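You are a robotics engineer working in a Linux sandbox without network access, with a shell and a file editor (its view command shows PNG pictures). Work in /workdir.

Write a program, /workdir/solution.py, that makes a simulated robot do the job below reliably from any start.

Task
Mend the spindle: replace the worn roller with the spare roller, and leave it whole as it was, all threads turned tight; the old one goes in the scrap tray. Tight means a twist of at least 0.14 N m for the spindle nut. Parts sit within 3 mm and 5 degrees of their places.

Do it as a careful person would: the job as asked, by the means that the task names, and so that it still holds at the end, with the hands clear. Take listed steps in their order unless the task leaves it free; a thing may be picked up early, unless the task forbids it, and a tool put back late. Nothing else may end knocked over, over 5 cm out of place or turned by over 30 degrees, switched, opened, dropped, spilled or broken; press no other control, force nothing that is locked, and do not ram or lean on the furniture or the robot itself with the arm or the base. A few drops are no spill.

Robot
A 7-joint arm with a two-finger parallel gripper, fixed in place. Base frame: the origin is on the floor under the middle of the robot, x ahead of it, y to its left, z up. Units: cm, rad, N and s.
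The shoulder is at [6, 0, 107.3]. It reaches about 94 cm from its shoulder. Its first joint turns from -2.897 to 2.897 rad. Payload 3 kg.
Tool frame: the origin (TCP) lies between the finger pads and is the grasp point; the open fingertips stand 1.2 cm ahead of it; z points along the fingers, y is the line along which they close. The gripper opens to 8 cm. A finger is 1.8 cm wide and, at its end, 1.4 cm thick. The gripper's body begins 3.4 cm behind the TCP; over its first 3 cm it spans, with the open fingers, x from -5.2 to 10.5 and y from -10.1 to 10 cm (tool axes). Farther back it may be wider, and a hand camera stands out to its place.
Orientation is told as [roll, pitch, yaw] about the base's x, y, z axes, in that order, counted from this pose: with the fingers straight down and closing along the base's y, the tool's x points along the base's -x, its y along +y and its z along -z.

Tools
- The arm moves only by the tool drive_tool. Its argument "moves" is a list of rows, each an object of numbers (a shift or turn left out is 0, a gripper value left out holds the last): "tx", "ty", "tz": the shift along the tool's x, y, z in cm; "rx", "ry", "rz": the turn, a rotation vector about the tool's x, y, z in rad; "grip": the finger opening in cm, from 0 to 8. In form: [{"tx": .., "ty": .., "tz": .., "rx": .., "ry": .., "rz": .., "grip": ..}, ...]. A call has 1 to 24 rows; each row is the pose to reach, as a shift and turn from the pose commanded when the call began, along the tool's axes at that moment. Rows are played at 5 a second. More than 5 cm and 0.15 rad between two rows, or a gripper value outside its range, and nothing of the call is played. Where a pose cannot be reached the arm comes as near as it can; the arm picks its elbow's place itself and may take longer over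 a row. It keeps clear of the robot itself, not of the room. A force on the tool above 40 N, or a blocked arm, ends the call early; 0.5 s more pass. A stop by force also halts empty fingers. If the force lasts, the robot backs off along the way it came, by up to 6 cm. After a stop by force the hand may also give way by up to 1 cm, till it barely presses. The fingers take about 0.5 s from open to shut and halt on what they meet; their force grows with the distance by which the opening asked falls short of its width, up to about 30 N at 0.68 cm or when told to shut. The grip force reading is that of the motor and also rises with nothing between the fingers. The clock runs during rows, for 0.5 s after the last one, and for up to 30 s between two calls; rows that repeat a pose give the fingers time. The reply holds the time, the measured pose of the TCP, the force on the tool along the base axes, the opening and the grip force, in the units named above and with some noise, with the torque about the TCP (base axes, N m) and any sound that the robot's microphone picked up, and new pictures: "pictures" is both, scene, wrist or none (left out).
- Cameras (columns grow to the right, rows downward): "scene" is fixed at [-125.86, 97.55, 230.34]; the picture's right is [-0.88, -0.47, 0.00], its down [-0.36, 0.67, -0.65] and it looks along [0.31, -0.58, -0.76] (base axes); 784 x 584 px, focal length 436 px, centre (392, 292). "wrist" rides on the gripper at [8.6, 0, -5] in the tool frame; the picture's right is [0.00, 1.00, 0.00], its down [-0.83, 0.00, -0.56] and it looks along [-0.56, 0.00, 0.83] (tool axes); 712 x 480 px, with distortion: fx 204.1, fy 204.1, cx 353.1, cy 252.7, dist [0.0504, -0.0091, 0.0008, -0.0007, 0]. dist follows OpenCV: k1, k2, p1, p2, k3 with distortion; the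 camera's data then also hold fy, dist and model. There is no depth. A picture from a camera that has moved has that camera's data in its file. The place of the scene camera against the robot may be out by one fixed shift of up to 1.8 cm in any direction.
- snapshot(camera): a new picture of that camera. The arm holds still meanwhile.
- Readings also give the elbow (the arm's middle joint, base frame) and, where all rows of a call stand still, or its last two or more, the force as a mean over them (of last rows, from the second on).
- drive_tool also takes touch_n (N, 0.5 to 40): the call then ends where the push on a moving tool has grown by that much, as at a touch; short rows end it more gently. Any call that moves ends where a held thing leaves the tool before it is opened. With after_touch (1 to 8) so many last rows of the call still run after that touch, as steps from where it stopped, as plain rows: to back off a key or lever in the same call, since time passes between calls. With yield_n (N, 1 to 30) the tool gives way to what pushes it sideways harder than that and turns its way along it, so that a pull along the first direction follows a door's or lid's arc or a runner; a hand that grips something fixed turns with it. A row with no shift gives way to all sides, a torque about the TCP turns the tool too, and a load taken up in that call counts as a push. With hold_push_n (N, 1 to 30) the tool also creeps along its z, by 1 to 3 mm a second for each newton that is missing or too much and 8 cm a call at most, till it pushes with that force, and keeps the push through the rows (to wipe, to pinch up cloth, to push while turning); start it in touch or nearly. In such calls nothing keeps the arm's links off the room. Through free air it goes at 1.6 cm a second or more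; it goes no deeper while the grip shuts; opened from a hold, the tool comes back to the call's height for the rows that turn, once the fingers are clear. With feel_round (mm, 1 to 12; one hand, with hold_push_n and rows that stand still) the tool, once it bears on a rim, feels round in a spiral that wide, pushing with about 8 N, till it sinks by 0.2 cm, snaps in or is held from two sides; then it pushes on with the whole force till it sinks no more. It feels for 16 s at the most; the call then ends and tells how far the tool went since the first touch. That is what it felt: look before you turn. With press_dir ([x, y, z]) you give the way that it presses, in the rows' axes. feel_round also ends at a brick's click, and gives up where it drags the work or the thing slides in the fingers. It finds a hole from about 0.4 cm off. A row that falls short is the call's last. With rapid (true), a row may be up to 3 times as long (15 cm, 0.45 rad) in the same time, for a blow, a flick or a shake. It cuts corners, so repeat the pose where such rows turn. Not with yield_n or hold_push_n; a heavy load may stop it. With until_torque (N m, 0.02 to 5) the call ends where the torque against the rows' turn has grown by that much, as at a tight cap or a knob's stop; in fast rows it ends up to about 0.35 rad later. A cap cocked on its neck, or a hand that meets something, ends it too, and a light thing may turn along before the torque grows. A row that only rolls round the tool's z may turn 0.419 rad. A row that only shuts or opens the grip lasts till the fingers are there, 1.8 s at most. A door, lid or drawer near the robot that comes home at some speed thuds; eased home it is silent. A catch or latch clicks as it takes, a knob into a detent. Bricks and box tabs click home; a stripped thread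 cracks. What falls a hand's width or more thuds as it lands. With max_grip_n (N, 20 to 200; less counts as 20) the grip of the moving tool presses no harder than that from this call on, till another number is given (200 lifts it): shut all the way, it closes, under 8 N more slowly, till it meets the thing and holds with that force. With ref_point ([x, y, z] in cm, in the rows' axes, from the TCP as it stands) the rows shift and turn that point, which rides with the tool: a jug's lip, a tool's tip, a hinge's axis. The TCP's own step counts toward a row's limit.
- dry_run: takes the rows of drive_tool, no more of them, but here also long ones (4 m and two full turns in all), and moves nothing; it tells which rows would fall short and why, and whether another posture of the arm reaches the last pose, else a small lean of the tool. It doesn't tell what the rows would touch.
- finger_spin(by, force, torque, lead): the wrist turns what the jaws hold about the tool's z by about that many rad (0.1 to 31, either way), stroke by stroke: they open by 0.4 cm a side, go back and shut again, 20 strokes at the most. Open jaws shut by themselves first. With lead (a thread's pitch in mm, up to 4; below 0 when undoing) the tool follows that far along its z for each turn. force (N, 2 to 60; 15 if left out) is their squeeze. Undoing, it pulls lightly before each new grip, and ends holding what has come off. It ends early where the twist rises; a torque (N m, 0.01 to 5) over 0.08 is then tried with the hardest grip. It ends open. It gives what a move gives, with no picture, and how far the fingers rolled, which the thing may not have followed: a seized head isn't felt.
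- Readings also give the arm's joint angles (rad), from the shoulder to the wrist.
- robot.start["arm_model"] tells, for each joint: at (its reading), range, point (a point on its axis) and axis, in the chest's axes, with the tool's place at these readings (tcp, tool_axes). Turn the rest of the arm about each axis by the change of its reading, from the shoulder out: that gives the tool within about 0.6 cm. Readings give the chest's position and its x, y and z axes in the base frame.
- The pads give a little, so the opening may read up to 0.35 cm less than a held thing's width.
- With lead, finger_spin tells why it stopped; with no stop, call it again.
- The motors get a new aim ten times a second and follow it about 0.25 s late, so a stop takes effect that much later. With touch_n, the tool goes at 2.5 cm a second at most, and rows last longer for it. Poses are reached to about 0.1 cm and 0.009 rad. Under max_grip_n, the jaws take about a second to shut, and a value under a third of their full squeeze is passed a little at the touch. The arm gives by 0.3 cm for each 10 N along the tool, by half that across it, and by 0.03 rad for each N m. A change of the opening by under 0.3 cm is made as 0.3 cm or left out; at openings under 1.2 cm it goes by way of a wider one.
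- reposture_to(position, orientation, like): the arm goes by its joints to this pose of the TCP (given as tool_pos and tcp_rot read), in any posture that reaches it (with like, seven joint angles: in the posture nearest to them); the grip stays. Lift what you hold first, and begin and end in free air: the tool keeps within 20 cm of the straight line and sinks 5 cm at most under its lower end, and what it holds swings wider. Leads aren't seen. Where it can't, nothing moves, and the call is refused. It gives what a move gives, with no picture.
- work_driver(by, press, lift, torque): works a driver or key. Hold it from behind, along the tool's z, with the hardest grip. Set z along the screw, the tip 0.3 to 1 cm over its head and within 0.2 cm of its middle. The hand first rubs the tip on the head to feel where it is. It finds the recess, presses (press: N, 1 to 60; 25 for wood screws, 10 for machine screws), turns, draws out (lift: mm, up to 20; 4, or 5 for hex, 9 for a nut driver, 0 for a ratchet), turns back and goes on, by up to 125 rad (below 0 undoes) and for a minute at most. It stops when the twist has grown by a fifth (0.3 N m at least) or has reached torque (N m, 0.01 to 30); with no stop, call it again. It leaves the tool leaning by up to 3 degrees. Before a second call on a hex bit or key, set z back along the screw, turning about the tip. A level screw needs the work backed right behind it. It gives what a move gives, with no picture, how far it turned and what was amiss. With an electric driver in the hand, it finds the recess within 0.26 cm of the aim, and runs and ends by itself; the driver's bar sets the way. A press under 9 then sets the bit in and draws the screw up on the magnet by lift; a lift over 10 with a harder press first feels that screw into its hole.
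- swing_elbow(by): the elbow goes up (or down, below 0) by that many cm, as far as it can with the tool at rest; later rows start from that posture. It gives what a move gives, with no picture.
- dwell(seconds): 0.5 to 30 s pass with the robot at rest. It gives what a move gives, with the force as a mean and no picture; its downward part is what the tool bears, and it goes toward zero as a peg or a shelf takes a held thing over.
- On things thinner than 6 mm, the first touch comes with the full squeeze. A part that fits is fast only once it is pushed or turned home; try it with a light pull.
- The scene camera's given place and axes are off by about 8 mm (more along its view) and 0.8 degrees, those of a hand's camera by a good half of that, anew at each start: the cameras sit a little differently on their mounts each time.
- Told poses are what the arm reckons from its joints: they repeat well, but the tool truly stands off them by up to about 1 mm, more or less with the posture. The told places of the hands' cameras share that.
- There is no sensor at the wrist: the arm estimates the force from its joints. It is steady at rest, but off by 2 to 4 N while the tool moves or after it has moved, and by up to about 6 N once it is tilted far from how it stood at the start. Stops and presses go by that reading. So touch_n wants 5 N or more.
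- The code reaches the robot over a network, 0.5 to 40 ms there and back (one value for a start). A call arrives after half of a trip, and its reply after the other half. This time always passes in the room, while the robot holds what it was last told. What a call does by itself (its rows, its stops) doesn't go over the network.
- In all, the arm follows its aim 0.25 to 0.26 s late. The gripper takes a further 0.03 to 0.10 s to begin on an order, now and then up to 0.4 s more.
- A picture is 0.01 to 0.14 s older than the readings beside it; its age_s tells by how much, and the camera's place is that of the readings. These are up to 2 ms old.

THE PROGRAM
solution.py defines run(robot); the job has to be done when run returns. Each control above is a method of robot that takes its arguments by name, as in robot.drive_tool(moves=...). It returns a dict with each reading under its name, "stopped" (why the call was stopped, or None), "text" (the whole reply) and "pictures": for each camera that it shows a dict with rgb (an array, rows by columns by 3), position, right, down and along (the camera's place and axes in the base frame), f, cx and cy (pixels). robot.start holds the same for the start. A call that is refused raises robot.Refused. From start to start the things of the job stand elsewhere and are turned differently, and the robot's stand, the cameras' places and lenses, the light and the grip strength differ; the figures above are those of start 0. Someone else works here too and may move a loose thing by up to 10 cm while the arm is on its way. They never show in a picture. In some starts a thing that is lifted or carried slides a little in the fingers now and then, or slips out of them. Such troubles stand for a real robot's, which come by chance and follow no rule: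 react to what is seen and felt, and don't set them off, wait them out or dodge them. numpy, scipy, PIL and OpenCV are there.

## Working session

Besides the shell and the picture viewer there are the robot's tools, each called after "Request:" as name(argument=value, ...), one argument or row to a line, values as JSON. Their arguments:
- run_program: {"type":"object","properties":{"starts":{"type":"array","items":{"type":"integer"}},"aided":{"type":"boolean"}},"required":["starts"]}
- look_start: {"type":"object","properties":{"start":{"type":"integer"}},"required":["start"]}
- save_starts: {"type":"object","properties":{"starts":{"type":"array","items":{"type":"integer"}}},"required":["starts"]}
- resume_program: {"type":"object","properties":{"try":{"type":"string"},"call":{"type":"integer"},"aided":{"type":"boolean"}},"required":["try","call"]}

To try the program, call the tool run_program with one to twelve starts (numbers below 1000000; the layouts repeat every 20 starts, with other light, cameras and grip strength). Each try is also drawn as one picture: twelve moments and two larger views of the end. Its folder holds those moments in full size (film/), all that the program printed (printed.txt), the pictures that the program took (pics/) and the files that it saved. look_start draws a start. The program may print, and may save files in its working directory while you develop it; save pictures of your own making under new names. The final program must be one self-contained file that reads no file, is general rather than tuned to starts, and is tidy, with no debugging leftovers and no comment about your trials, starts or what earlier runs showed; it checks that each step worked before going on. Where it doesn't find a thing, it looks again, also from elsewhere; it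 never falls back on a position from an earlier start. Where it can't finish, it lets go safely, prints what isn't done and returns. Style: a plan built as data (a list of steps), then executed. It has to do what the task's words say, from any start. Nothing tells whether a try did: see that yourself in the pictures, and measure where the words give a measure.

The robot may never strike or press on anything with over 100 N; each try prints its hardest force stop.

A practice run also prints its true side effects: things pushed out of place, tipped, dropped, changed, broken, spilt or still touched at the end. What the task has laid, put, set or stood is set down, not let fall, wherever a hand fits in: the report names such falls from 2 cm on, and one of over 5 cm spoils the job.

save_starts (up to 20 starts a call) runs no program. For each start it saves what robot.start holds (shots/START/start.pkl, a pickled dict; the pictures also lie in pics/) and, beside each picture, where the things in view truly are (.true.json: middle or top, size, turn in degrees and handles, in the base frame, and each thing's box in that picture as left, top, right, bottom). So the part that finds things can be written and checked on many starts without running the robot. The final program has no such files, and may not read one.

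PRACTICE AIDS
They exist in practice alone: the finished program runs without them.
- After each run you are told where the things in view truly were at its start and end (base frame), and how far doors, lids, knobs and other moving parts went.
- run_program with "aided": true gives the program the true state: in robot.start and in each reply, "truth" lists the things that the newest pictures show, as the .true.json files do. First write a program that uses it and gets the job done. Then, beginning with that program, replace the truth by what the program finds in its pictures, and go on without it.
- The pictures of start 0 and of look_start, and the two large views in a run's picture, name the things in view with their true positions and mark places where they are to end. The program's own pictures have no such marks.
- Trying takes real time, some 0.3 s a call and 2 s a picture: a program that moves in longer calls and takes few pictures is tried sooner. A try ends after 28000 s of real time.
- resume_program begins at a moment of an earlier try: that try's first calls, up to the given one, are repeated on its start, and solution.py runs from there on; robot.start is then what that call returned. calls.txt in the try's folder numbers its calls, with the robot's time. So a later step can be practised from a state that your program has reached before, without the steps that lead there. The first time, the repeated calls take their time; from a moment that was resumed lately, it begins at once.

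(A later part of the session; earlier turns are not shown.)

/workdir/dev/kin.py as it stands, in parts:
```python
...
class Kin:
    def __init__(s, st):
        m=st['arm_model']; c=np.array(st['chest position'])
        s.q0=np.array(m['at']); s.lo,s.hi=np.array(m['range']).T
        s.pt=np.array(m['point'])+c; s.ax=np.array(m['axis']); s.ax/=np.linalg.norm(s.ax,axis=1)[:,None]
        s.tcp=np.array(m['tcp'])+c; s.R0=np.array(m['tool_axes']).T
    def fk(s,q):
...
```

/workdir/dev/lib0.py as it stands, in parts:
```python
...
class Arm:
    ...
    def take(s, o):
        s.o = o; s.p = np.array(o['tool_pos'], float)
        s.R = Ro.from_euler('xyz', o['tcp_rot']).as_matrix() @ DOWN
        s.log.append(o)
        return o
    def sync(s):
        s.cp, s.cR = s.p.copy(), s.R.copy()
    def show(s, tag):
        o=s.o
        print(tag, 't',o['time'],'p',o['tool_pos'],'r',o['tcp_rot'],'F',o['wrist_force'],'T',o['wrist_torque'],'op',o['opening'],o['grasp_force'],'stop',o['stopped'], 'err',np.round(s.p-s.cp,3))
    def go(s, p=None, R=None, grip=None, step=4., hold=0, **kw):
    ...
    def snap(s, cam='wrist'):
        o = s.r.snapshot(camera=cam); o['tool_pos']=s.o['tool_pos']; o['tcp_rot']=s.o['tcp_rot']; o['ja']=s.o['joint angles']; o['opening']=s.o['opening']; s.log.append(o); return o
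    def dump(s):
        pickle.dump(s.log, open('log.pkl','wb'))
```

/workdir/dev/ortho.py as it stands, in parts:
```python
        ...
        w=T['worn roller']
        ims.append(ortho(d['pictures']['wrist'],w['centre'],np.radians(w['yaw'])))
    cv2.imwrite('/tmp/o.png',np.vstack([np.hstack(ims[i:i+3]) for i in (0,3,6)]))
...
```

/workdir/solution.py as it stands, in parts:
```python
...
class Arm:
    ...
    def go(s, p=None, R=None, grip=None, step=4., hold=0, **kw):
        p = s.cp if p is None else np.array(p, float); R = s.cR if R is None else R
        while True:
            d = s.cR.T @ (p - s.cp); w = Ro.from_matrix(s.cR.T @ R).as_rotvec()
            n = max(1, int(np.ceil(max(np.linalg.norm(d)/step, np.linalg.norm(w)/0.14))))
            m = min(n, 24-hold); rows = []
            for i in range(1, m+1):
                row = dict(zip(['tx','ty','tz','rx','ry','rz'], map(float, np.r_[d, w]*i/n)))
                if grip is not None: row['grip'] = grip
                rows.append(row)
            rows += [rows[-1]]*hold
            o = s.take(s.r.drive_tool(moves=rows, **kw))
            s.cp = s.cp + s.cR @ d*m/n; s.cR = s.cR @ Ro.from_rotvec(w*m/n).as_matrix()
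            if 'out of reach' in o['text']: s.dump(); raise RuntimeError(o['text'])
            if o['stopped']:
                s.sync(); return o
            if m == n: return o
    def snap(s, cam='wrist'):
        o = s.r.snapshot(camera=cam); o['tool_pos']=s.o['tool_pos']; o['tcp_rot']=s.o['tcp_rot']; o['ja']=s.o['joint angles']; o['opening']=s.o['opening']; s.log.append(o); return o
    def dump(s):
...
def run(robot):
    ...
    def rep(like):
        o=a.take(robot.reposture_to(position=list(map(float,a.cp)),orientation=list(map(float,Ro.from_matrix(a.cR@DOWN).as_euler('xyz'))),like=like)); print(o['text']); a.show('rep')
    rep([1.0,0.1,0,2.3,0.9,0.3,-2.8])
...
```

View /tmp/m.png

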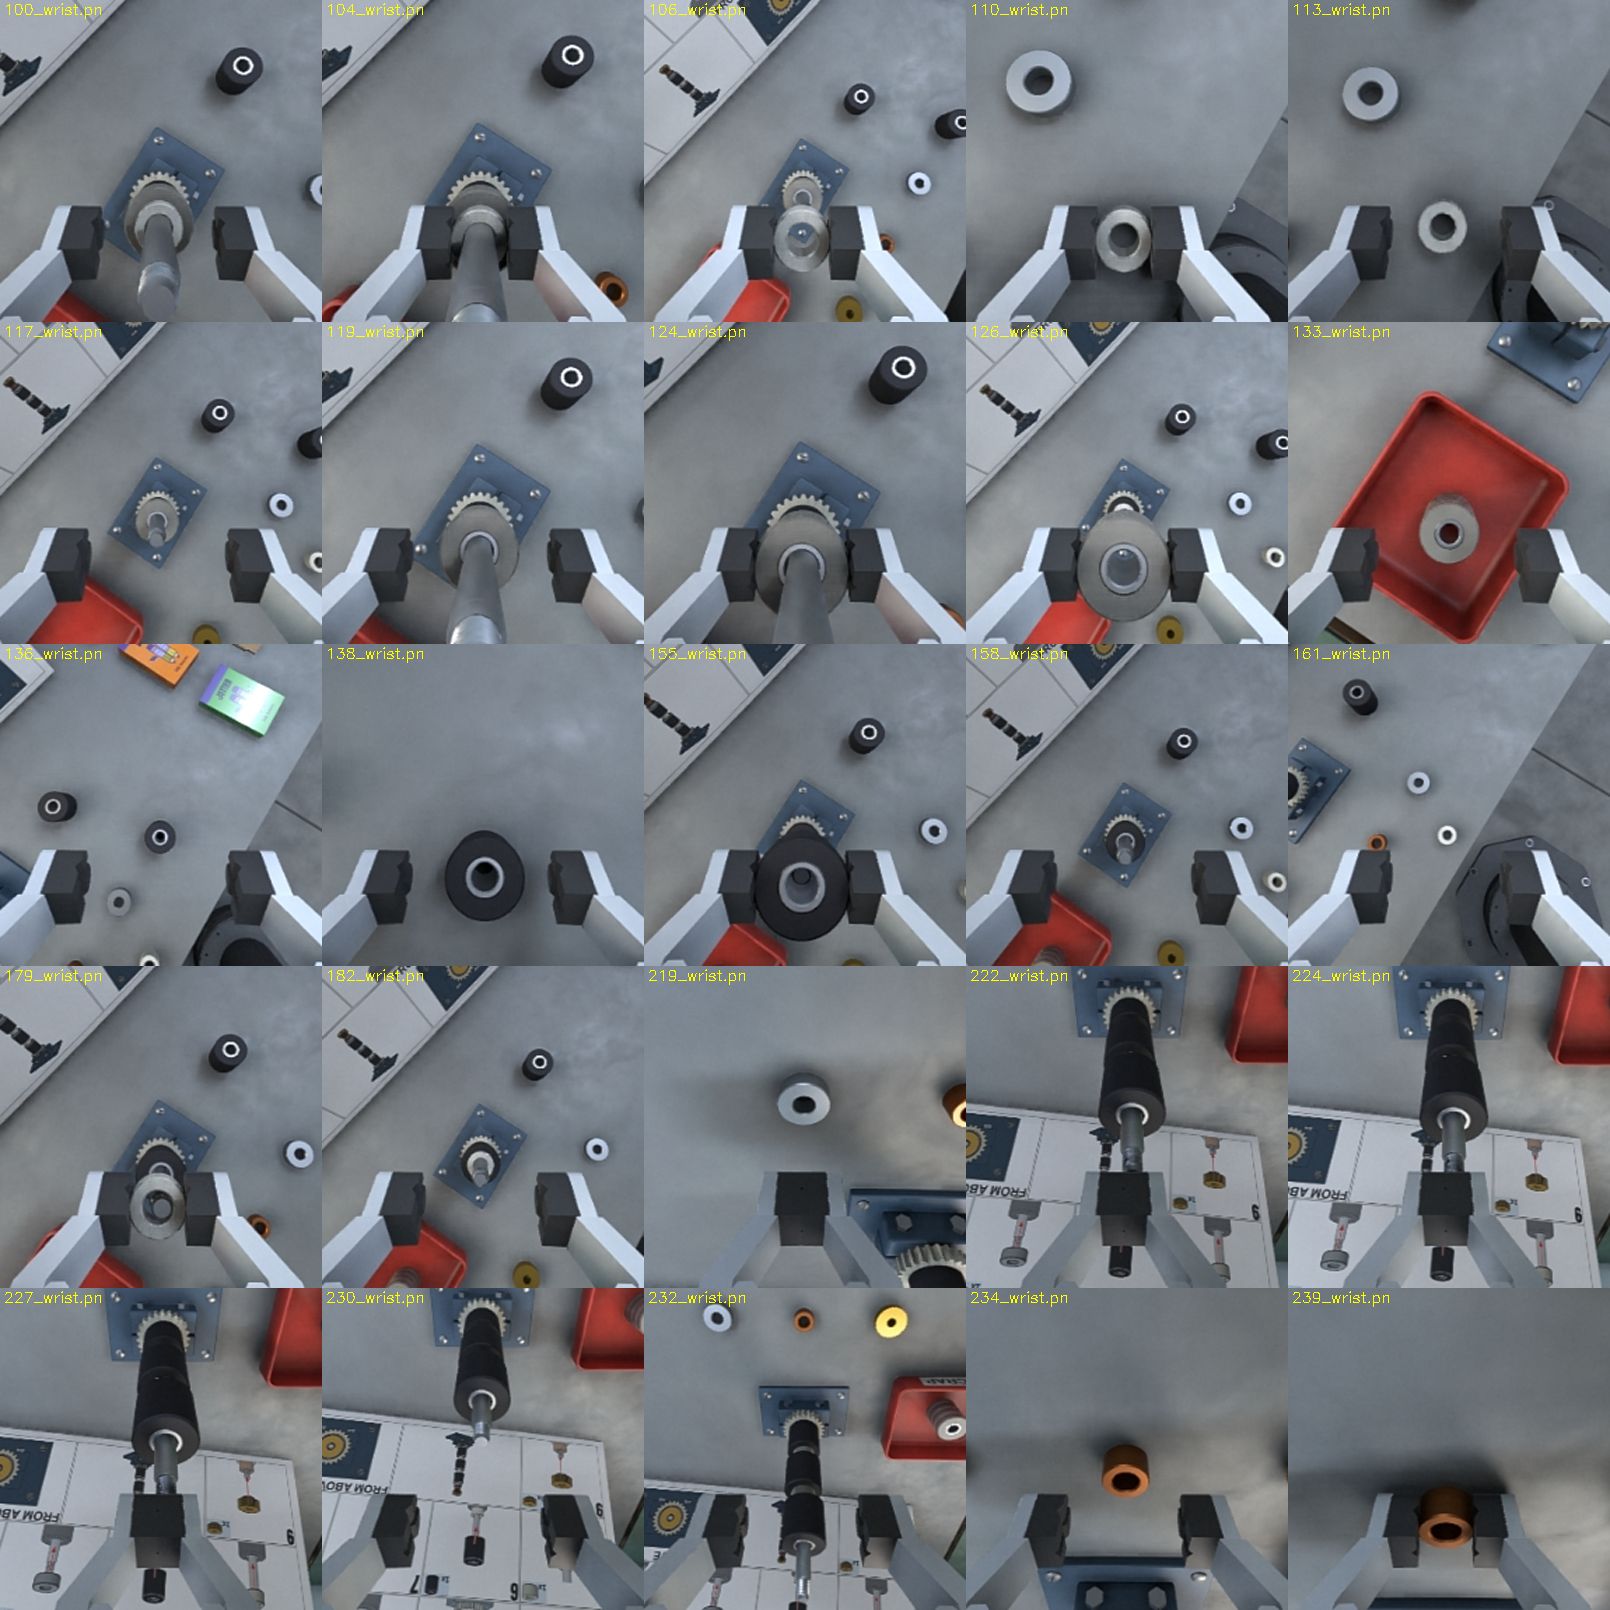

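```bash
cd /workdir; grep -nE " (312.2|314.3|315.2|334.7|415.9|413.6) s" runs/007_start0/calls.txt; cat > dev/e4.py <<'EOF'
def run(robot):
    a = Arm(robot)
    n = np.array([42.6,35.5,0])
    off=a.R@np.array([-0.9,0,1.2])
    def fine(p):
        a.go(p, step=1.5)
        for i in range(3):
            if np.linalg.norm((p-a.p)[:2])<0.03: break
            a.go(a.cp+(p-a.p))
    C=lambda x,y,z: n+[x,y,z+1.8]-off
    for dx,dy in [(0,0),(.05,0),(.1,0),(-.05,0),(-.1,0),(-.15,0),(0,.05),(0,.1),(0,-.05),(0,-.1),(0,-.15)]:
        fine(C(dx,dy,92.7)); p0=a.p-C(0,0,0)
        a.go(a.cp-[0,0,1.2],step=0.15,touch_n=6); print(dx,dy,np.round(p0,2),np.round(a.p-C(0,0,0),2),a.o['wrist_force'],a.o['wrist_torque'],bool(a.o['stopped']))
        a.go(a.cp+[0,0,92.7-(a.p-C(0,0,0))[2]],step=0.5)
    pd=list(map(float,a.R.T@[0,0,-1]))
    for dx,dy,z0,fr in [(.12,0,92.5,2),(-.1,.1,92.5,3),(0.25,0.25,93.6,5)]:
        a.go(C(0,0,max(z0,93)),step=1)
        fine(C(dx,dy,z0)); t=a.o['time']
        o=a.take(robot.drive_tool(moves=[{}]*3,hold_push_n=6,feel_round=fr,press_dir=pd)); a.sync()
        print('FEEL',o['time']-t,np.round(a.p-C(0,0,0),2),o['wrist_force'],o['text'].split('elbow')[1][20:].split('chest')[0],o['stopped'])
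        a.go(a.cp+[0,0,92.7-(a.p-C(0,0,0))[2]],step=1); a.show('back')
    a.dump()
EOF
cat dev/lib0.py dev/e4.py > solution.py
```

```text
133:133 312.2 s drive_tool
134:134 312.2 s snapshot
135:135 314.3 s drive_tool
136:136 314.3 s snapshot
137:137 315.2 s drive_tool
138:138 315.2 s snapshot
155:155 334.7 s drive_tool
156:156 334.7 s snapshot
245:245 413.6 s drive_tool
246:246 413.6 s snapshot
247:247 415.9 s drive_tool
248:248 415.9 s snapshot
```

Request:
resume_program(
  try="007_start0",
  call=133,
  aided=true,
)

```text
start 0: the program ran to its end; ended at 401 s after 82 calls; force stops 0; side effects: sp roller2 is still touched; picture: runs/008_start0/film.png
truly, at the start (base frame, cm): rubber roller middle [42.6, 35.5, 79.3], turned -45.0 degrees; nylon spacer middle [42.6, 35.5, 81.6], turned -45.0 degrees; spare roller middle [51.5, 26.6, 75.7], turned -125.0 degrees; nylon spacer middle [42.6, 35.5, 86.2], turned -45.0 degrees; rubber roller middle [42.6, 35.5, 88.5], turned -45.0 degrees; steel collar middle [42.6, 35.5, 90.7], turned -45.0 degrees; bronze bush middle [42.6, 35.5, 91.8], turned -45.0 degrees; spindle nut middle [42.6, 35.5, 93.1], turned -45.0 degrees; worn roller middle [42.6, 35.5, 83.9], turned -45.0 degrees; scrap tray top [32.0, 46.1, 74.4], turned -45.0 degrees; jotter middle [59.5, 3.7, 74.8], turned -42.0 degrees
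truly, at the end (base frame, cm): rubber roller middle [42.6, 35.5, 79.3], turned -45.0 degrees; nylon spacer middle [42.6, 35.5, 81.6], turned -45.0 degrees; spare roller middle [51.5, 26.6, 75.7], turned -125.0 degrees; nylon spacer middle [34.1, 20.0, 74.6], turned -45.0 degrees; rubber roller middle [42.7, 35.5, 94.1], turned -45.0 degrees; steel collar middle [40.4, 22.0, 74.5], turned -45.0 degrees; bronze bush middle [34.8, 27.7, 74.6], turned -45.0 degrees; spindle nut middle [29.2, 33.3, 74.7], turned 135.0 degrees; worn roller middle [31.3, 46.2, 76.1], turned -47.0 degrees; scrap tray top [32.0, 46.1, 74.4], turned -45.0 degrees; scrap tray middle [32.0, 46.1, 75.5], turned -45.0 degrees; leaflet middle [63.4, 47.7, 87.3], turned -53.0 degrees; diary middle [67.9, 12.0, 74.8], turned -47.0 degrees; jotter middle [59.5, 3.7, 74.8], turned -42.0 degrees; planner middle [76.2, 20.4, 74.8], turned -41.0 degrees
truly, parts that move: brown mailer left inner wall turns from 90 (shut) to 0 (open) degrees: 0 at the start, 0 to 0 on the way, 0 at the end; brown mailer left wall top turns from 90 (shut) to 0 (open) degrees: 0 at the start, 0 to 0 on the way, 0 at the end
-2.000e-02 -3.000e-02  9.153e+01] [0.7, 1.0, 0.2] [0.0, 0.0, -0.03] False
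0.05 0 [-1.000e-02 -5.000e-02  9.274e+01] [ 0.000e+00 -1.000e-02  9.157e+01] [-0.6, 0.5, 0.9] [0.13, -0.09, 0.05] False
0.1 0 [1.000e-02 0.000e+00 9.265e+01] [1.000e-02 4.000e-02 9.151e+01] [-1.2, 0.9, 0.5] [0.09, -0.17, 0.04] False
-0.05 0 [-6.00e-02  0.00e+00  9.27e+01] [-7.000e-02  3.000e-02  9.151e+01] [0.3, 0.1, 1.0] [0.26, 0.09, -0.06] False
-0.1 0 [-1.300e-01 -6.000e-02  9.269e+01] [-9.00e-02 -2.00e-02  9.15e+01] [3.6, 2.9, 1.9] [0.22, 0.02, 0.01] False
-0.15 0 [-1.100e-01  6.000e-02  9.272e+01] [-5.000e-02  2.000e-02  9.153e+01] [-0.2, 2.0, 0.4] [-0.01, -0.03, -0.21] False
0 0.05 [4.000e-02 8.000e-02 9.275e+01] [0.000e+00 5.000e-02 9.244e+01] [-0.3, 1.2, 1.1] [-0.06, -0.14, -0.26] True
0 0.1 [5.000e-02 1.000e-01 9.266e+01] [2.000e-02 6.000e-02 9.244e+01] [-1.1, 0.1, 0.4] [0.04, -0.1, -0.08] True
0 -0.05 [ 0.000e+00 -9.000e-02  9.268e+01] [ 0.000e+00 -4.000e-02  9.147e+01] [-1.6, 1.1, 0.6] [0.01, -0.14, 0.04] False
0 -0.1 [ 2.000e-02 -1.000e-02  9.259e+01] [-3.00e-02 -2.00e-02  9.14e+01] [-1.9, 0.9, 0.6] [0.03, -0.13, 0.03] False
0 -0.15 [ 8.000e-02 -1.400e-01  9.268e+01] [ 3.000e-02 -1.600e-01  9.258e+01] [-0.8, 1.0, 0.3] [0.13, -0.16, -0.09] True
FEEL 8.5 [-2.000e-02  0.000e+00  8.549e+01] [1.0, 2.4, 0.0] 79]
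joints allow a turn about the tool's z of: [2.793, -2.793]
the tool went since the first touch: [-0.07, 0.0, -6.99]
 None
back t 384.2 p [42.41, 35.47, 95.93] r [-0.013, 0.798, 2.918] F [0.6, 0.9, -0.3] T [0.22, -0.08, -0.11] op 3.12 29.8 stop None err [ 0.03  -0.08  -0.055]
FEEL 4.899999999999977 [ 2.000e-02 -1.200e-01  9.054e+01] [0.6, -0.2, 1.3] ]
joints allow a turn about the tool's z of: [2.967, -2.618]
the tool went since the first touch: [0.11, -0.21, -1.94]
 stopped in row 3: it sank and bears again, or is held from two sides; the commanded pose is now the measured one
back t 393.8 p [42.42, 35.38, 96.01] r [-0.072, 0.763, 2.885] F [1.0, 1.0, -0.8] T [0.05, -0.08, -0.22] op 3.12 29.9 stop None err [ 0.    -0.05   0.025]
FEEL 3.1999999999999886 [ 0.13 -0.12 92.69] [-0.2, 0.9, 0.9] 9]
joints allow a turn about the tool's z of: [2.793, -2.618]
the tool went since the first touch: [-0.17, -0.33, -0.87]
 stopped in row 3: it sank and bears again, or is held from two sides; the commanded pose is now the measured one
back t 401.2 p [42.53, 35.43, 95.98] r [-0.173, 0.759, 2.812] F [-0.2, 1.5, 0.5] T [0.06, -0.13, -0.19] op 3.16 29.8 stop None err [ 0.     0.    -0.005]
```

```bash
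cd /workdir; cat > dev/e5.py <<'EOF'
def run(robot):
    a = Arm(robot)
    n = np.array([42.6,35.5,0])
    def fine(p):
        a.go(p, step=1.5)
        for i in range(3):
            if np.linalg.norm((p-a.p)[:2])<0.03: break
            a.go(a.cp+(p-a.p))
    C=lambda x,y,z: n+[x,y,z+1.33]
    for dx,dy in [(.1,0),(.2,0),(.3,0),(-.1,0),(-.2,0),(-.3,0),(0,.1),(0,.2),(0,-.1),(0,-.2),(0,0)]:
        a.go(a.cp+[0,0,93.7-(a.p-C(0,0,0))[2]],step=0.5)
        fine(C(dx,dy,93.7)); p0=a.p-C(0,0,0)
        a.go(a.cp-[0,0,1.2],step=0.1,touch_n=5); print(dx,dy,np.round(p0,2),np.round(a.p-C(0,0,0),2),a.o['wrist_force'],a.o['wrist_torque'],bool(a.o['stopped']))
    for k in range(4):
        o=a.take(robot.finger_spin(by=15 if k else 6,lead=1.25,force=20,torque=0.2)); a.sync(); t=o['text']
        print('SPIN',o['time'],o['tool_pos'],o['tcp_rot'],o['opening'],o['wrist_force'],t.split('chest axes')[1][50:])
        print([t for t in a.snap()['truth'] if t['name']=='spindle nut'])
    a.dump()
EOF
cat dev/lib0.py dev/e5.py > solution.py
```

```text
(no output)
```

Request:
resume_program(
  try="007_start0",
  call=245,
  aided=true,
)

```text
start 0: the program ran to its end; ended at 487 s after 73 calls; force stops 1, the hardest at 40 N; side effects: none; picture: runs/009_start0/film.png
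truly, at the start (base frame, cm): rubber roller middle [42.6, 35.5, 79.3], turned -45.0 degrees; nylon spacer middle [42.6, 35.5, 81.6], turned -45.0 degrees; spare roller middle [51.5, 26.6, 75.7], turned -125.0 degrees; nylon spacer middle [42.6, 35.5, 86.2], turned -45.0 degrees; rubber roller middle [42.6, 35.5, 88.5], turned -45.0 degrees; steel collar middle [42.6, 35.5, 90.7], turned -45.0 degrees; bronze bush middle [42.6, 35.5, 91.8], turned -45.0 degrees; spindle nut middle [42.6, 35.5, 93.1], turned -45.0 degrees; worn roller middle [42.6, 35.5, 83.9], turned -45.0 degrees; scrap tray top [32.0, 46.1, 74.4], turned -45.0 degrees; jotter middle [59.5, 3.7, 74.8], turned -42.0 degrees
truly, at the end (base frame, cm): rubber roller middle [42.6, 35.5, 79.3], turned -45.0 degrees; spare roller middle [42.6, 35.5, 88.5], turned -122.0 degrees; rubber roller middle [42.6, 35.5, 83.9], turned -45.0 degrees; steel collar middle [42.6, 35.5, 90.7], turned -56.0 degrees; bronze bush middle [34.8, 27.7, 74.6], turned -45.0 degrees; spindle nut middle [29.2, 33.3, 74.7], turned 135.0 degrees; worn roller middle [31.3, 46.2, 76.1], turned -47.0 degrees; scrap tray top [32.0, 46.1, 74.4], turned -45.0 degrees; scrap tray middle [32.0, 46.1, 75.5], turned -45.0 degrees; leaflet middle [63.4, 47.7, 87.3], turned -53.0 degrees; diary middle [67.9, 12.0, 74.8], turned -47.0 degrees; jotter middle [59.5, 3.7, 74.8], turned -42.0 degrees; planner middle [76.2, 20.4, 74.8], turned -41.0 degrees
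truly, parts that move: brown mailer left inner wall turns from 90 (shut) to 0 (open) degrees: 0 at the start, 0 to 0 on the way, 0 at the end; brown mailer left wall top turns from 90 (shut) to 0 (open) degrees: 0 at the start, 0 to 0 on the way, 0 at the end; brown mailer left outer wall turns from 90 (shut) to 0 (open) degrees: -0 at the start, -0 to -0 on the way, -0 at the end
00e-02 3.000e-02 9.377e+01] [ 7.000e-02 -2.000e-02  9.335e+01] [0.1, 0.6, 1.6] [0.04, -0.11, -0.03] True
0.2 0 [ 0.26  0.   93.72] [2.200e-01 1.000e-02 9.337e+01] [0.5, 0.2, 2.1] [0.15, -0.06, -0.04] True
0.3 0 [ 2.400e-01 -1.000e-02  9.366e+01] [ 0.21  0.   93.35] [-0.5, 0.0, 0.9] [-0.05, -0.14, 0.1] True
-0.1 0 [-9.000e-02  3.000e-02  9.369e+01] [-1.400e-01 -2.000e-02  9.335e+01] [1.1, 0.2, 1.4] [0.18, -0.02, 0.08] True
-0.2 0 [-1.700e-01 -3.000e-02  9.376e+01] [-2.000e-01 -3.000e-02  9.335e+01] [-0.9, -0.1, 1.8] [0.11, -0.12, 0.03] True
-0.3 0 [-3.30e-01  2.00e-02  9.37e+01] [-0.29  0.   93.34] [-1.2, -0.6, 0.7] [0.16, -0.09, -0.02] True
0 0.1 [2.000e-02 1.200e-01 9.369e+01] [-5.000e-02  8.000e-02  9.336e+01] [-1.1, 0.1, 1.1] [0.16, -0.17, 0.05] True
0 0.2 [ 0.    0.23 93.68] [-2.000e-02  2.300e-01  9.336e+01] [-1.1, -0.1, 1.8] [0.17, -0.23, -0.03] True
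0 -0.1 [ 0.   -0.19 93.72] [-2.000e-02 -1.600e-01  9.336e+01] [-1.3, 0.7, 2.3] [0.03, -0.19, -0.11] True
0 -0.2 [ 1.000e-02 -1.400e-01  9.368e+01] [-2.000e-02 -1.700e-01  9.335e+01] [-0.9, -0.1, 2.5] [-0.01, -0.24, -0.02] True
0 0 [2.000e-02 1.000e-02 9.371e+01] [ 1.000e-02 -2.000e-02  9.335e+01] [0.0, -0.7, 2.7] [0.13, -0.09, 0.0] True
SPIN 481.2 [42.61, 35.49, 94.68] [0.0, 0.0, 0.787] 0.0 [0.1, -0.7, 2.4] 0]]
stops so far: 1, the hardest at 40 N
fingers rolled: 0.0
strokes: 0
stopped: the jaws are shut, and hold nothing
[{'name': 'spindle nut', 'centre': [29.2, 33.3, 74.7], 'size': [2.8, 2.8, 1.4], 'yaw': 135.0, 'tilt': 0, 'foot_top_z': [74.0, 75.4]}]
SPIN 483.2 [42.61, 35.49, 94.68] [0.0, 0.0, 0.787] 0.0 [0.1, -0.7, 2.4] 0]]
stops so far: 1, the hardest at 40 N
fingers rolled: 0.0
strokes: 0
stopped: the jaws are shut, and hold nothing
[{'name': 'spindle nut', 'centre': [29.2, 33.3, 74.7], 'size': [2.8, 2.8, 1.4], 'yaw': 135.0, 'tilt': 0, 'foot_top_z': [74.0, 75.4]}]
SPIN 485.2 [42.61, 35.49, 94.68] [0.0, 0.0, 0.787] 0.0 [0.1, -0.7, 2.4] 0]]
stops so far: 1, the hardest at 40 N
fingers rolled: 0.0
strokes: 0
stopped: the jaws are shut, and hold nothing
[{'name': 'spindle nut', 'centre': [29.2, 33.3, 74.7], 'size': [2.8, 2.8, 1.4], 'yaw': 135.0, 'tilt': 0, 'foot_top_z': [74.0, 75.4]}]
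SPIN 487.3 [42.61, 35.49, 94.68] [0.0, 0.0, 0.787] 0.0 [0.2, -0.7, 2.5] 0]]
stops so far: 1, the hardest at 40 N
fingers rolled: 0.0
strokes: 0
stopped: the jaws are shut, and hold nothing
[{'name': 'spindle nut', 'centre': [29.2, 33.3, 74.7], 'size': [2.8, 2.8, 1.4], 'yaw': 135.0, 'tilt': 0, 'foot_top_z': [74.0, 75.4]}]
```

```bash
cd /workdir; df -h . /tmp | cat; free -g | head -2; cat > dev/a_core.py <<'EOF'
"""Mend the spindle: swap the worn roller for the spare one and screw the nut tight again.

Lengths are in cm and angles in rad. A part's place is the middle of its lower face (its foot).
The hand's attitude is a heading (the compass direction of its camera side) and a tilt (camera
side up). Parts near the shaft's end are gripped from above. Deeper ones are gripped with the
hand tilted, so that the shaft passes between the palm and the camera.
"""
from dataclasses import dataclass

import cv2
import numpy as np
from scipy import ndimage
from scipy.optimize import least_squares
from scipy.spatial.transform import Rotation

UP = np.array([0.0, 0.0, 1.0])
FINGERS_DOWN = np.diag([-1.0, 1.0, -1.0])
SLANT = np.pi / 4


@dataclass(frozen=True)
class Shape:
    radius: float
    height: float
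    bore: float
    colour: str


SHAPES = {
    "nut": Shape(1.4, 1.4, 0.4, "brass"),
    "bush": Shape(0.95, 1.2, 0.53, "bronze"),
    "collar": Shape(1.25, 1.0, 0.53, "pale"),
    "upper roller": Shape(1.6, 3.4, 0.53, "black"),
    "spacer": Shape(1.0, 1.2, 0.53, "pale"),
    "worn roller": Shape(1.6, 3.4, 0.53, "pale"),
    "spare roller": Shape(1.6, 3.4, 0.53, "black"),
}
# Heights on the spindle, counted from the top face of the tight nut.
SEATS = {"nut": -1.4, "bush": -2.6, "collar": -3.6, "upper roller": -7.0, "spacer": -8.2,
         "worn roller": -11.6, "spare roller": -11.6}
SHAFT_END, SHAFT_SHOULDER, BENCH = -0.42, -1.42, -19.8
PLATE = np.array([5.0, 3.5, 0.5])  # half length, half width, height
TRAY = np.array([5.7, 5.2, 3.0])
TRAY_FLOOR = 0.4


class Trouble(Exception):
    """A step did not work out."""


class Slipped(Trouble):
    """The held part left the fingers."""


def turn(vector):
    return Rotation.from_rotvec(vector).as_matrix()


def turn_vector(matrix):
    return Rotation.from_matrix(matrix).as_rotvec()


def attitude(heading, tilt=0.0):
    return turn(UP * (heading + np.pi)) @ FINGERS_DOWN @ turn([0.0, tilt, 0.0])


def heading_of(rot):
    return np.arctan2(rot[0, 1], -rot[1, 1])


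def compass(angle):
    return np.array([np.cos(angle), np.sin(angle), 0.0])


def level(point, z):
    return np.array([point[0], point[1], z])


def apart(a, b):
    return np.linalg.norm((np.asarray(a) - np.asarray(b))[..., :2], axis=-1)


def pad_point(tilt):
    """The lowest point of the pads, in the tool frame; a gripped part's axis runs through it."""
    return np.array([-0.9 * np.sign(round(tilt, 1)), 0.0, 1.2])


def grid(*axes):
    return np.stack(np.meshgrid(*axes, indexing="ij"), -1).reshape(-1, len(axes))


def span(reach, step):
    count = int(round(reach / step))
    return np.arange(-count, count + 1) * step


# ------------------------------------------------------------------------------------ the arm

class Chain:
    """The arm's kinematics, from the model that the robot gives."""

    def __init__(self, start):
        model, chest = start["arm_model"], np.array(start["chest position"])
        self.rest = np.array(model["at"])
        self.low, self.high = np.array(model["range"]).T
        self.points = np.array(model["point"]) + chest
        axes = np.array(model["axis"])
        self.axes = axes / np.linalg.norm(axes, axis=1, keepdims=True)
        self.tcp = np.array(model["tcp"]) + chest
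        self.rot = np.array(model["tool_axes"]).T
        self.shoulder = self.points[1]

    def forward(self, joints):
        rot, shift, points, axes = np.eye(3), np.zeros(3), [], []
        for step, point, axis in zip(turn(self.axes * (joints - self.rest)[:, None]),
                                     self.points, self.axes):
            points.append(rot @ point + shift)
            axes.append(rot @ axis)
            rot = rot @ step
            shift = points[-1] - rot @ point
        return rot @ self.tcp + shift, rot @ self.rot, np.array(points), np.array(axes)

    def bearing(self, pos):
        return np.arctan2(pos[1] - self.shoulder[1], pos[0] - self.shoulder[0])

    def wound(self, pos, rot):
        """The heading less the bearing, counted the way in which the last joint winds up."""
        return (heading_of(rot) - self.bearing(pos) + 5.5) % (2 * np.pi) - 5.5

    def solve(self, pos, rot, margin=0.15):
        """Joint angles with the elbow up, or None if they come near an end of their range."""
        joints = np.array([self.bearing(pos), 0.2, 0.0, 2.0, 0.0, 1.0, -np.pi - self.wound(pos, rot)])
        for _ in range(40):
            tcp, now, points, axes = self.forward(joints)
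            error = np.r_[(pos - tcp) / 30, turn_vector(rot @ now.T)]
            if np.abs(error).max() < 2e-3:
                room = np.minimum(joints - self.low, self.high - joints).min()
                return joints if room > margin and joints[3] > 0.85 else None
            jacobian = np.vstack([np.cross(axes, tcp - points).T / 30, axes.T])
            jacobian[:, 2] = 0
            step = jacobian.T @ np.linalg.solve(jacobian @ jacobian.T + 1e-3 * np.eye(6), error)
            joints = joints + step * min(1.0, 0.4 / np.abs(step).max())
        return None


class Arm:
    """Moves the tool to poses in the base frame."""

    def __init__(self, robot):
        self.robot = robot
        self.chain = Chain(robot.start)
        self.read(robot.start)
        self.aim_pos, self.aim_rot = self.pos, self.rot

    def read(self, reply):
        self.reply = reply
        self.pos = np.array(reply["tool_pos"], float)
        self.rot = Rotation.from_euler("xyz", reply["tcp_rot"]).as_matrix() @ FINGERS_DOWN
        self.opening = reply["opening"]
        self.joints = np.array(reply["joint angles"])

    def call(self, control, **arguments):
        """Runs one of the robot's own routines and takes up the pose in which it ends."""
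        self.read(getattr(self.robot, control)(**arguments))
        self.aim_pos, self.aim_rot = self.pos, self.rot
        return self.reply["text"]

    def move(self, pos=None, rot=None, step=3.0, grip=None, touch=None):
        """Goes along a straight line, `step` cm a row. Tells whether a touch ended the move."""
        pos = self.aim_pos if pos is None else np.asarray(pos, float)
        rot = self.aim_rot if rot is None else rot
        origin, first = self.aim_pos, self.aim_rot
        swing = (self.chain.wound(pos, rot) + self.chain.bearing(pos)
                 - self.chain.wound(origin, first) - self.chain.bearing(origin))
        rest = turn_vector((turn(UP * swing) @ first).T @ rot)
        count = int(max(np.linalg.norm(pos - origin) / step,
                        (abs(swing) + np.linalg.norm(rest)) / 0.12)) + 1
        path = [(origin + (pos - origin) * t, turn(UP * swing * t) @ first @ turn(rest * t))
                for t in np.arange(1, count + 1) / count]
        return any(self.play(path[i:i + 24], grip, touch) for i in range(0, count, 24))

    def play(self, path, grip=None, touch=None, **options):
        origin, first = self.aim_pos, self.aim_rot
        rows = [dict(zip(("tx", "ty", "tz", "rx", "ry", "rz"),
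                         np.r_[first.T @ (pos - origin), turn_vector(first.T @ rot)].tolist()))
                for pos, rot in path]
        if grip is not None:
            rows[0]["grip"] = float(grip)
        if touch:
            options["touch_n"] = touch
        text = self.call("drive_tool", moves=rows, **options)
        stopped = self.reply["stopped"]
        if stopped and "left the tool" in stopped:
            raise Slipped("the part slipped out of the fingers")
        if "out of reach" in text:
            raise Trouble("a pose is out of reach")
        if stopped and not touch:
            raise Trouble("the arm met something")
        if not stopped:
            pos, rot = path[-1]
            self.aim_pos = (pos + self.pos) / 2
            self.aim_rot = rot @ turn(turn_vector(rot.T @ self.rot) / 2)
        return bool(stopped)

    def settle(self, pos, rot=None, step=1.5, within=0.04):
        """Goes to a pose and trims away what the readings show to be missing."""
        rot = self.aim_rot if rot is None else rot
        self.move(pos, rot, step)
        for _ in range(3):
            askew = turn_vector(self.rot.T @ rot)
            if apart(pos, self.pos) < within and abs(pos[2] - self.pos[2]) < 0.08 \
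                    and np.linalg.norm(askew) < 0.006:
                break
            self.move(self.aim_pos + pos - self.pos, self.aim_rot @ turn(askew))

    def set_height(self, z, step=3.0, touch=None):
        return self.move(level(self.aim_pos, z), step=step, touch=touch)

    def fingers(self, opening):
        self.play([(self.aim_pos, self.aim_rot)] * 3, grip=opening)

    def reposture(self, pos, rot):
        """Goes by the joints to the elbow-up posture of a pose in free air."""
        joints = self.chain.solve(pos, rot, margin=0.05)
        if joints is None:
            raise Trouble("a pose is out of reach")
        try:
            self.call("reposture_to", position=np.asarray(pos, float).tolist(), like=joints.tolist(),
                      orientation=Rotation.from_matrix(rot @ FINGERS_DOWN).as_euler("xyz").tolist())
        except self.robot.Refused:
            self.move(pos, rot)

    def tidy_posture(self):
        joints = self.chain.solve(self.aim_pos, self.aim_rot, margin=0.05)
        if joints is not None and np.abs(joints - self.joints).max() > 0.35:
            self.reposture(self.aim_pos, self.aim_rot)
EOF
cat > dev/s1.py <<'EOF'

import pickle
LOG=[]
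def snap(arm,tag):
    o=arm.robot.snapshot(camera='wrist'); p=dict(o['pictures']['wrist'])
    p['rgb']=cv2.imencode('.png',p['rgb'])[1]
    LOG.append(dict(tag=tag,pic=p,pos=arm.pos,rot=arm.rot,joints=arm.joints,opening=arm.opening,truth=o.get('truth')))
    return o
def run(robot):
    arm=Arm(robot); ch=arm.chain
    az=ch.bearing(arm.pos); T={t['name']:t for t in robot.start['truth']}
    n=level(T['worn roller']['centre'],93.8)
    sg=np.sign(ch.bearing(n)-az)
    for d in (-0.45,0,0.45,0.9):
        a=az+d*sg
        arm.reposture(level(ch.shoulder+48*compass(a),116),attitude(a+np.pi,-0.15)); snap(arm,'sweep')
    b=ch.bearing(n)
    VIEWS=[(-3.14,0.0,(0,0,12)),(-4.5,0.0,(0,0,4)),(-3.4,0.0,(-4,5,3.5)),(-2.3,0.0,(0,-6,3.5)),(-1.05,0.0,(0,0,3)),(-0.5,0.6,(-3,6,5)),(-1.6,SLANT,(-4,-5,4)),(-1.05,SLANT,(-2,0,3.5)),(-1.05,0.6,(-6,0,12))]
    for i,(w,t,o) in enumerate(VIEWS):
        h=b+w; p=n+o[0]*compass(h)+o[1]*compass(h+np.pi/2)+o[2]*UP
        t0=arm.reply['time']
        if i==0: arm.reposture(p,attitude(h,t))
        else: arm.move(p,attitude(h,t))
        snap(arm,'cal'); print(round(arm.reply['time']-t0,1),np.round(arm.pos-p,2),arm.joints)
    pickle.dump(dict(log=LOG,n=n,yaw=T['worn roller']['yaw'],start={k:v for k,v in robot.start.items() if k!='pictures'}),open('log.pkl','wb'))
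EOF
cat dev/a_core.py dev/s1.py > solution.py
```

```text
Filesystem      Size  Used Avail Use% Mounted on
/dev/vda        252G  1.6G   80G   2% /
/dev/vda        252G  1.6G   80G   2% /
               total        used        free      shared  buff/cache   available
Mem:               3           0           3           0           0           3
```

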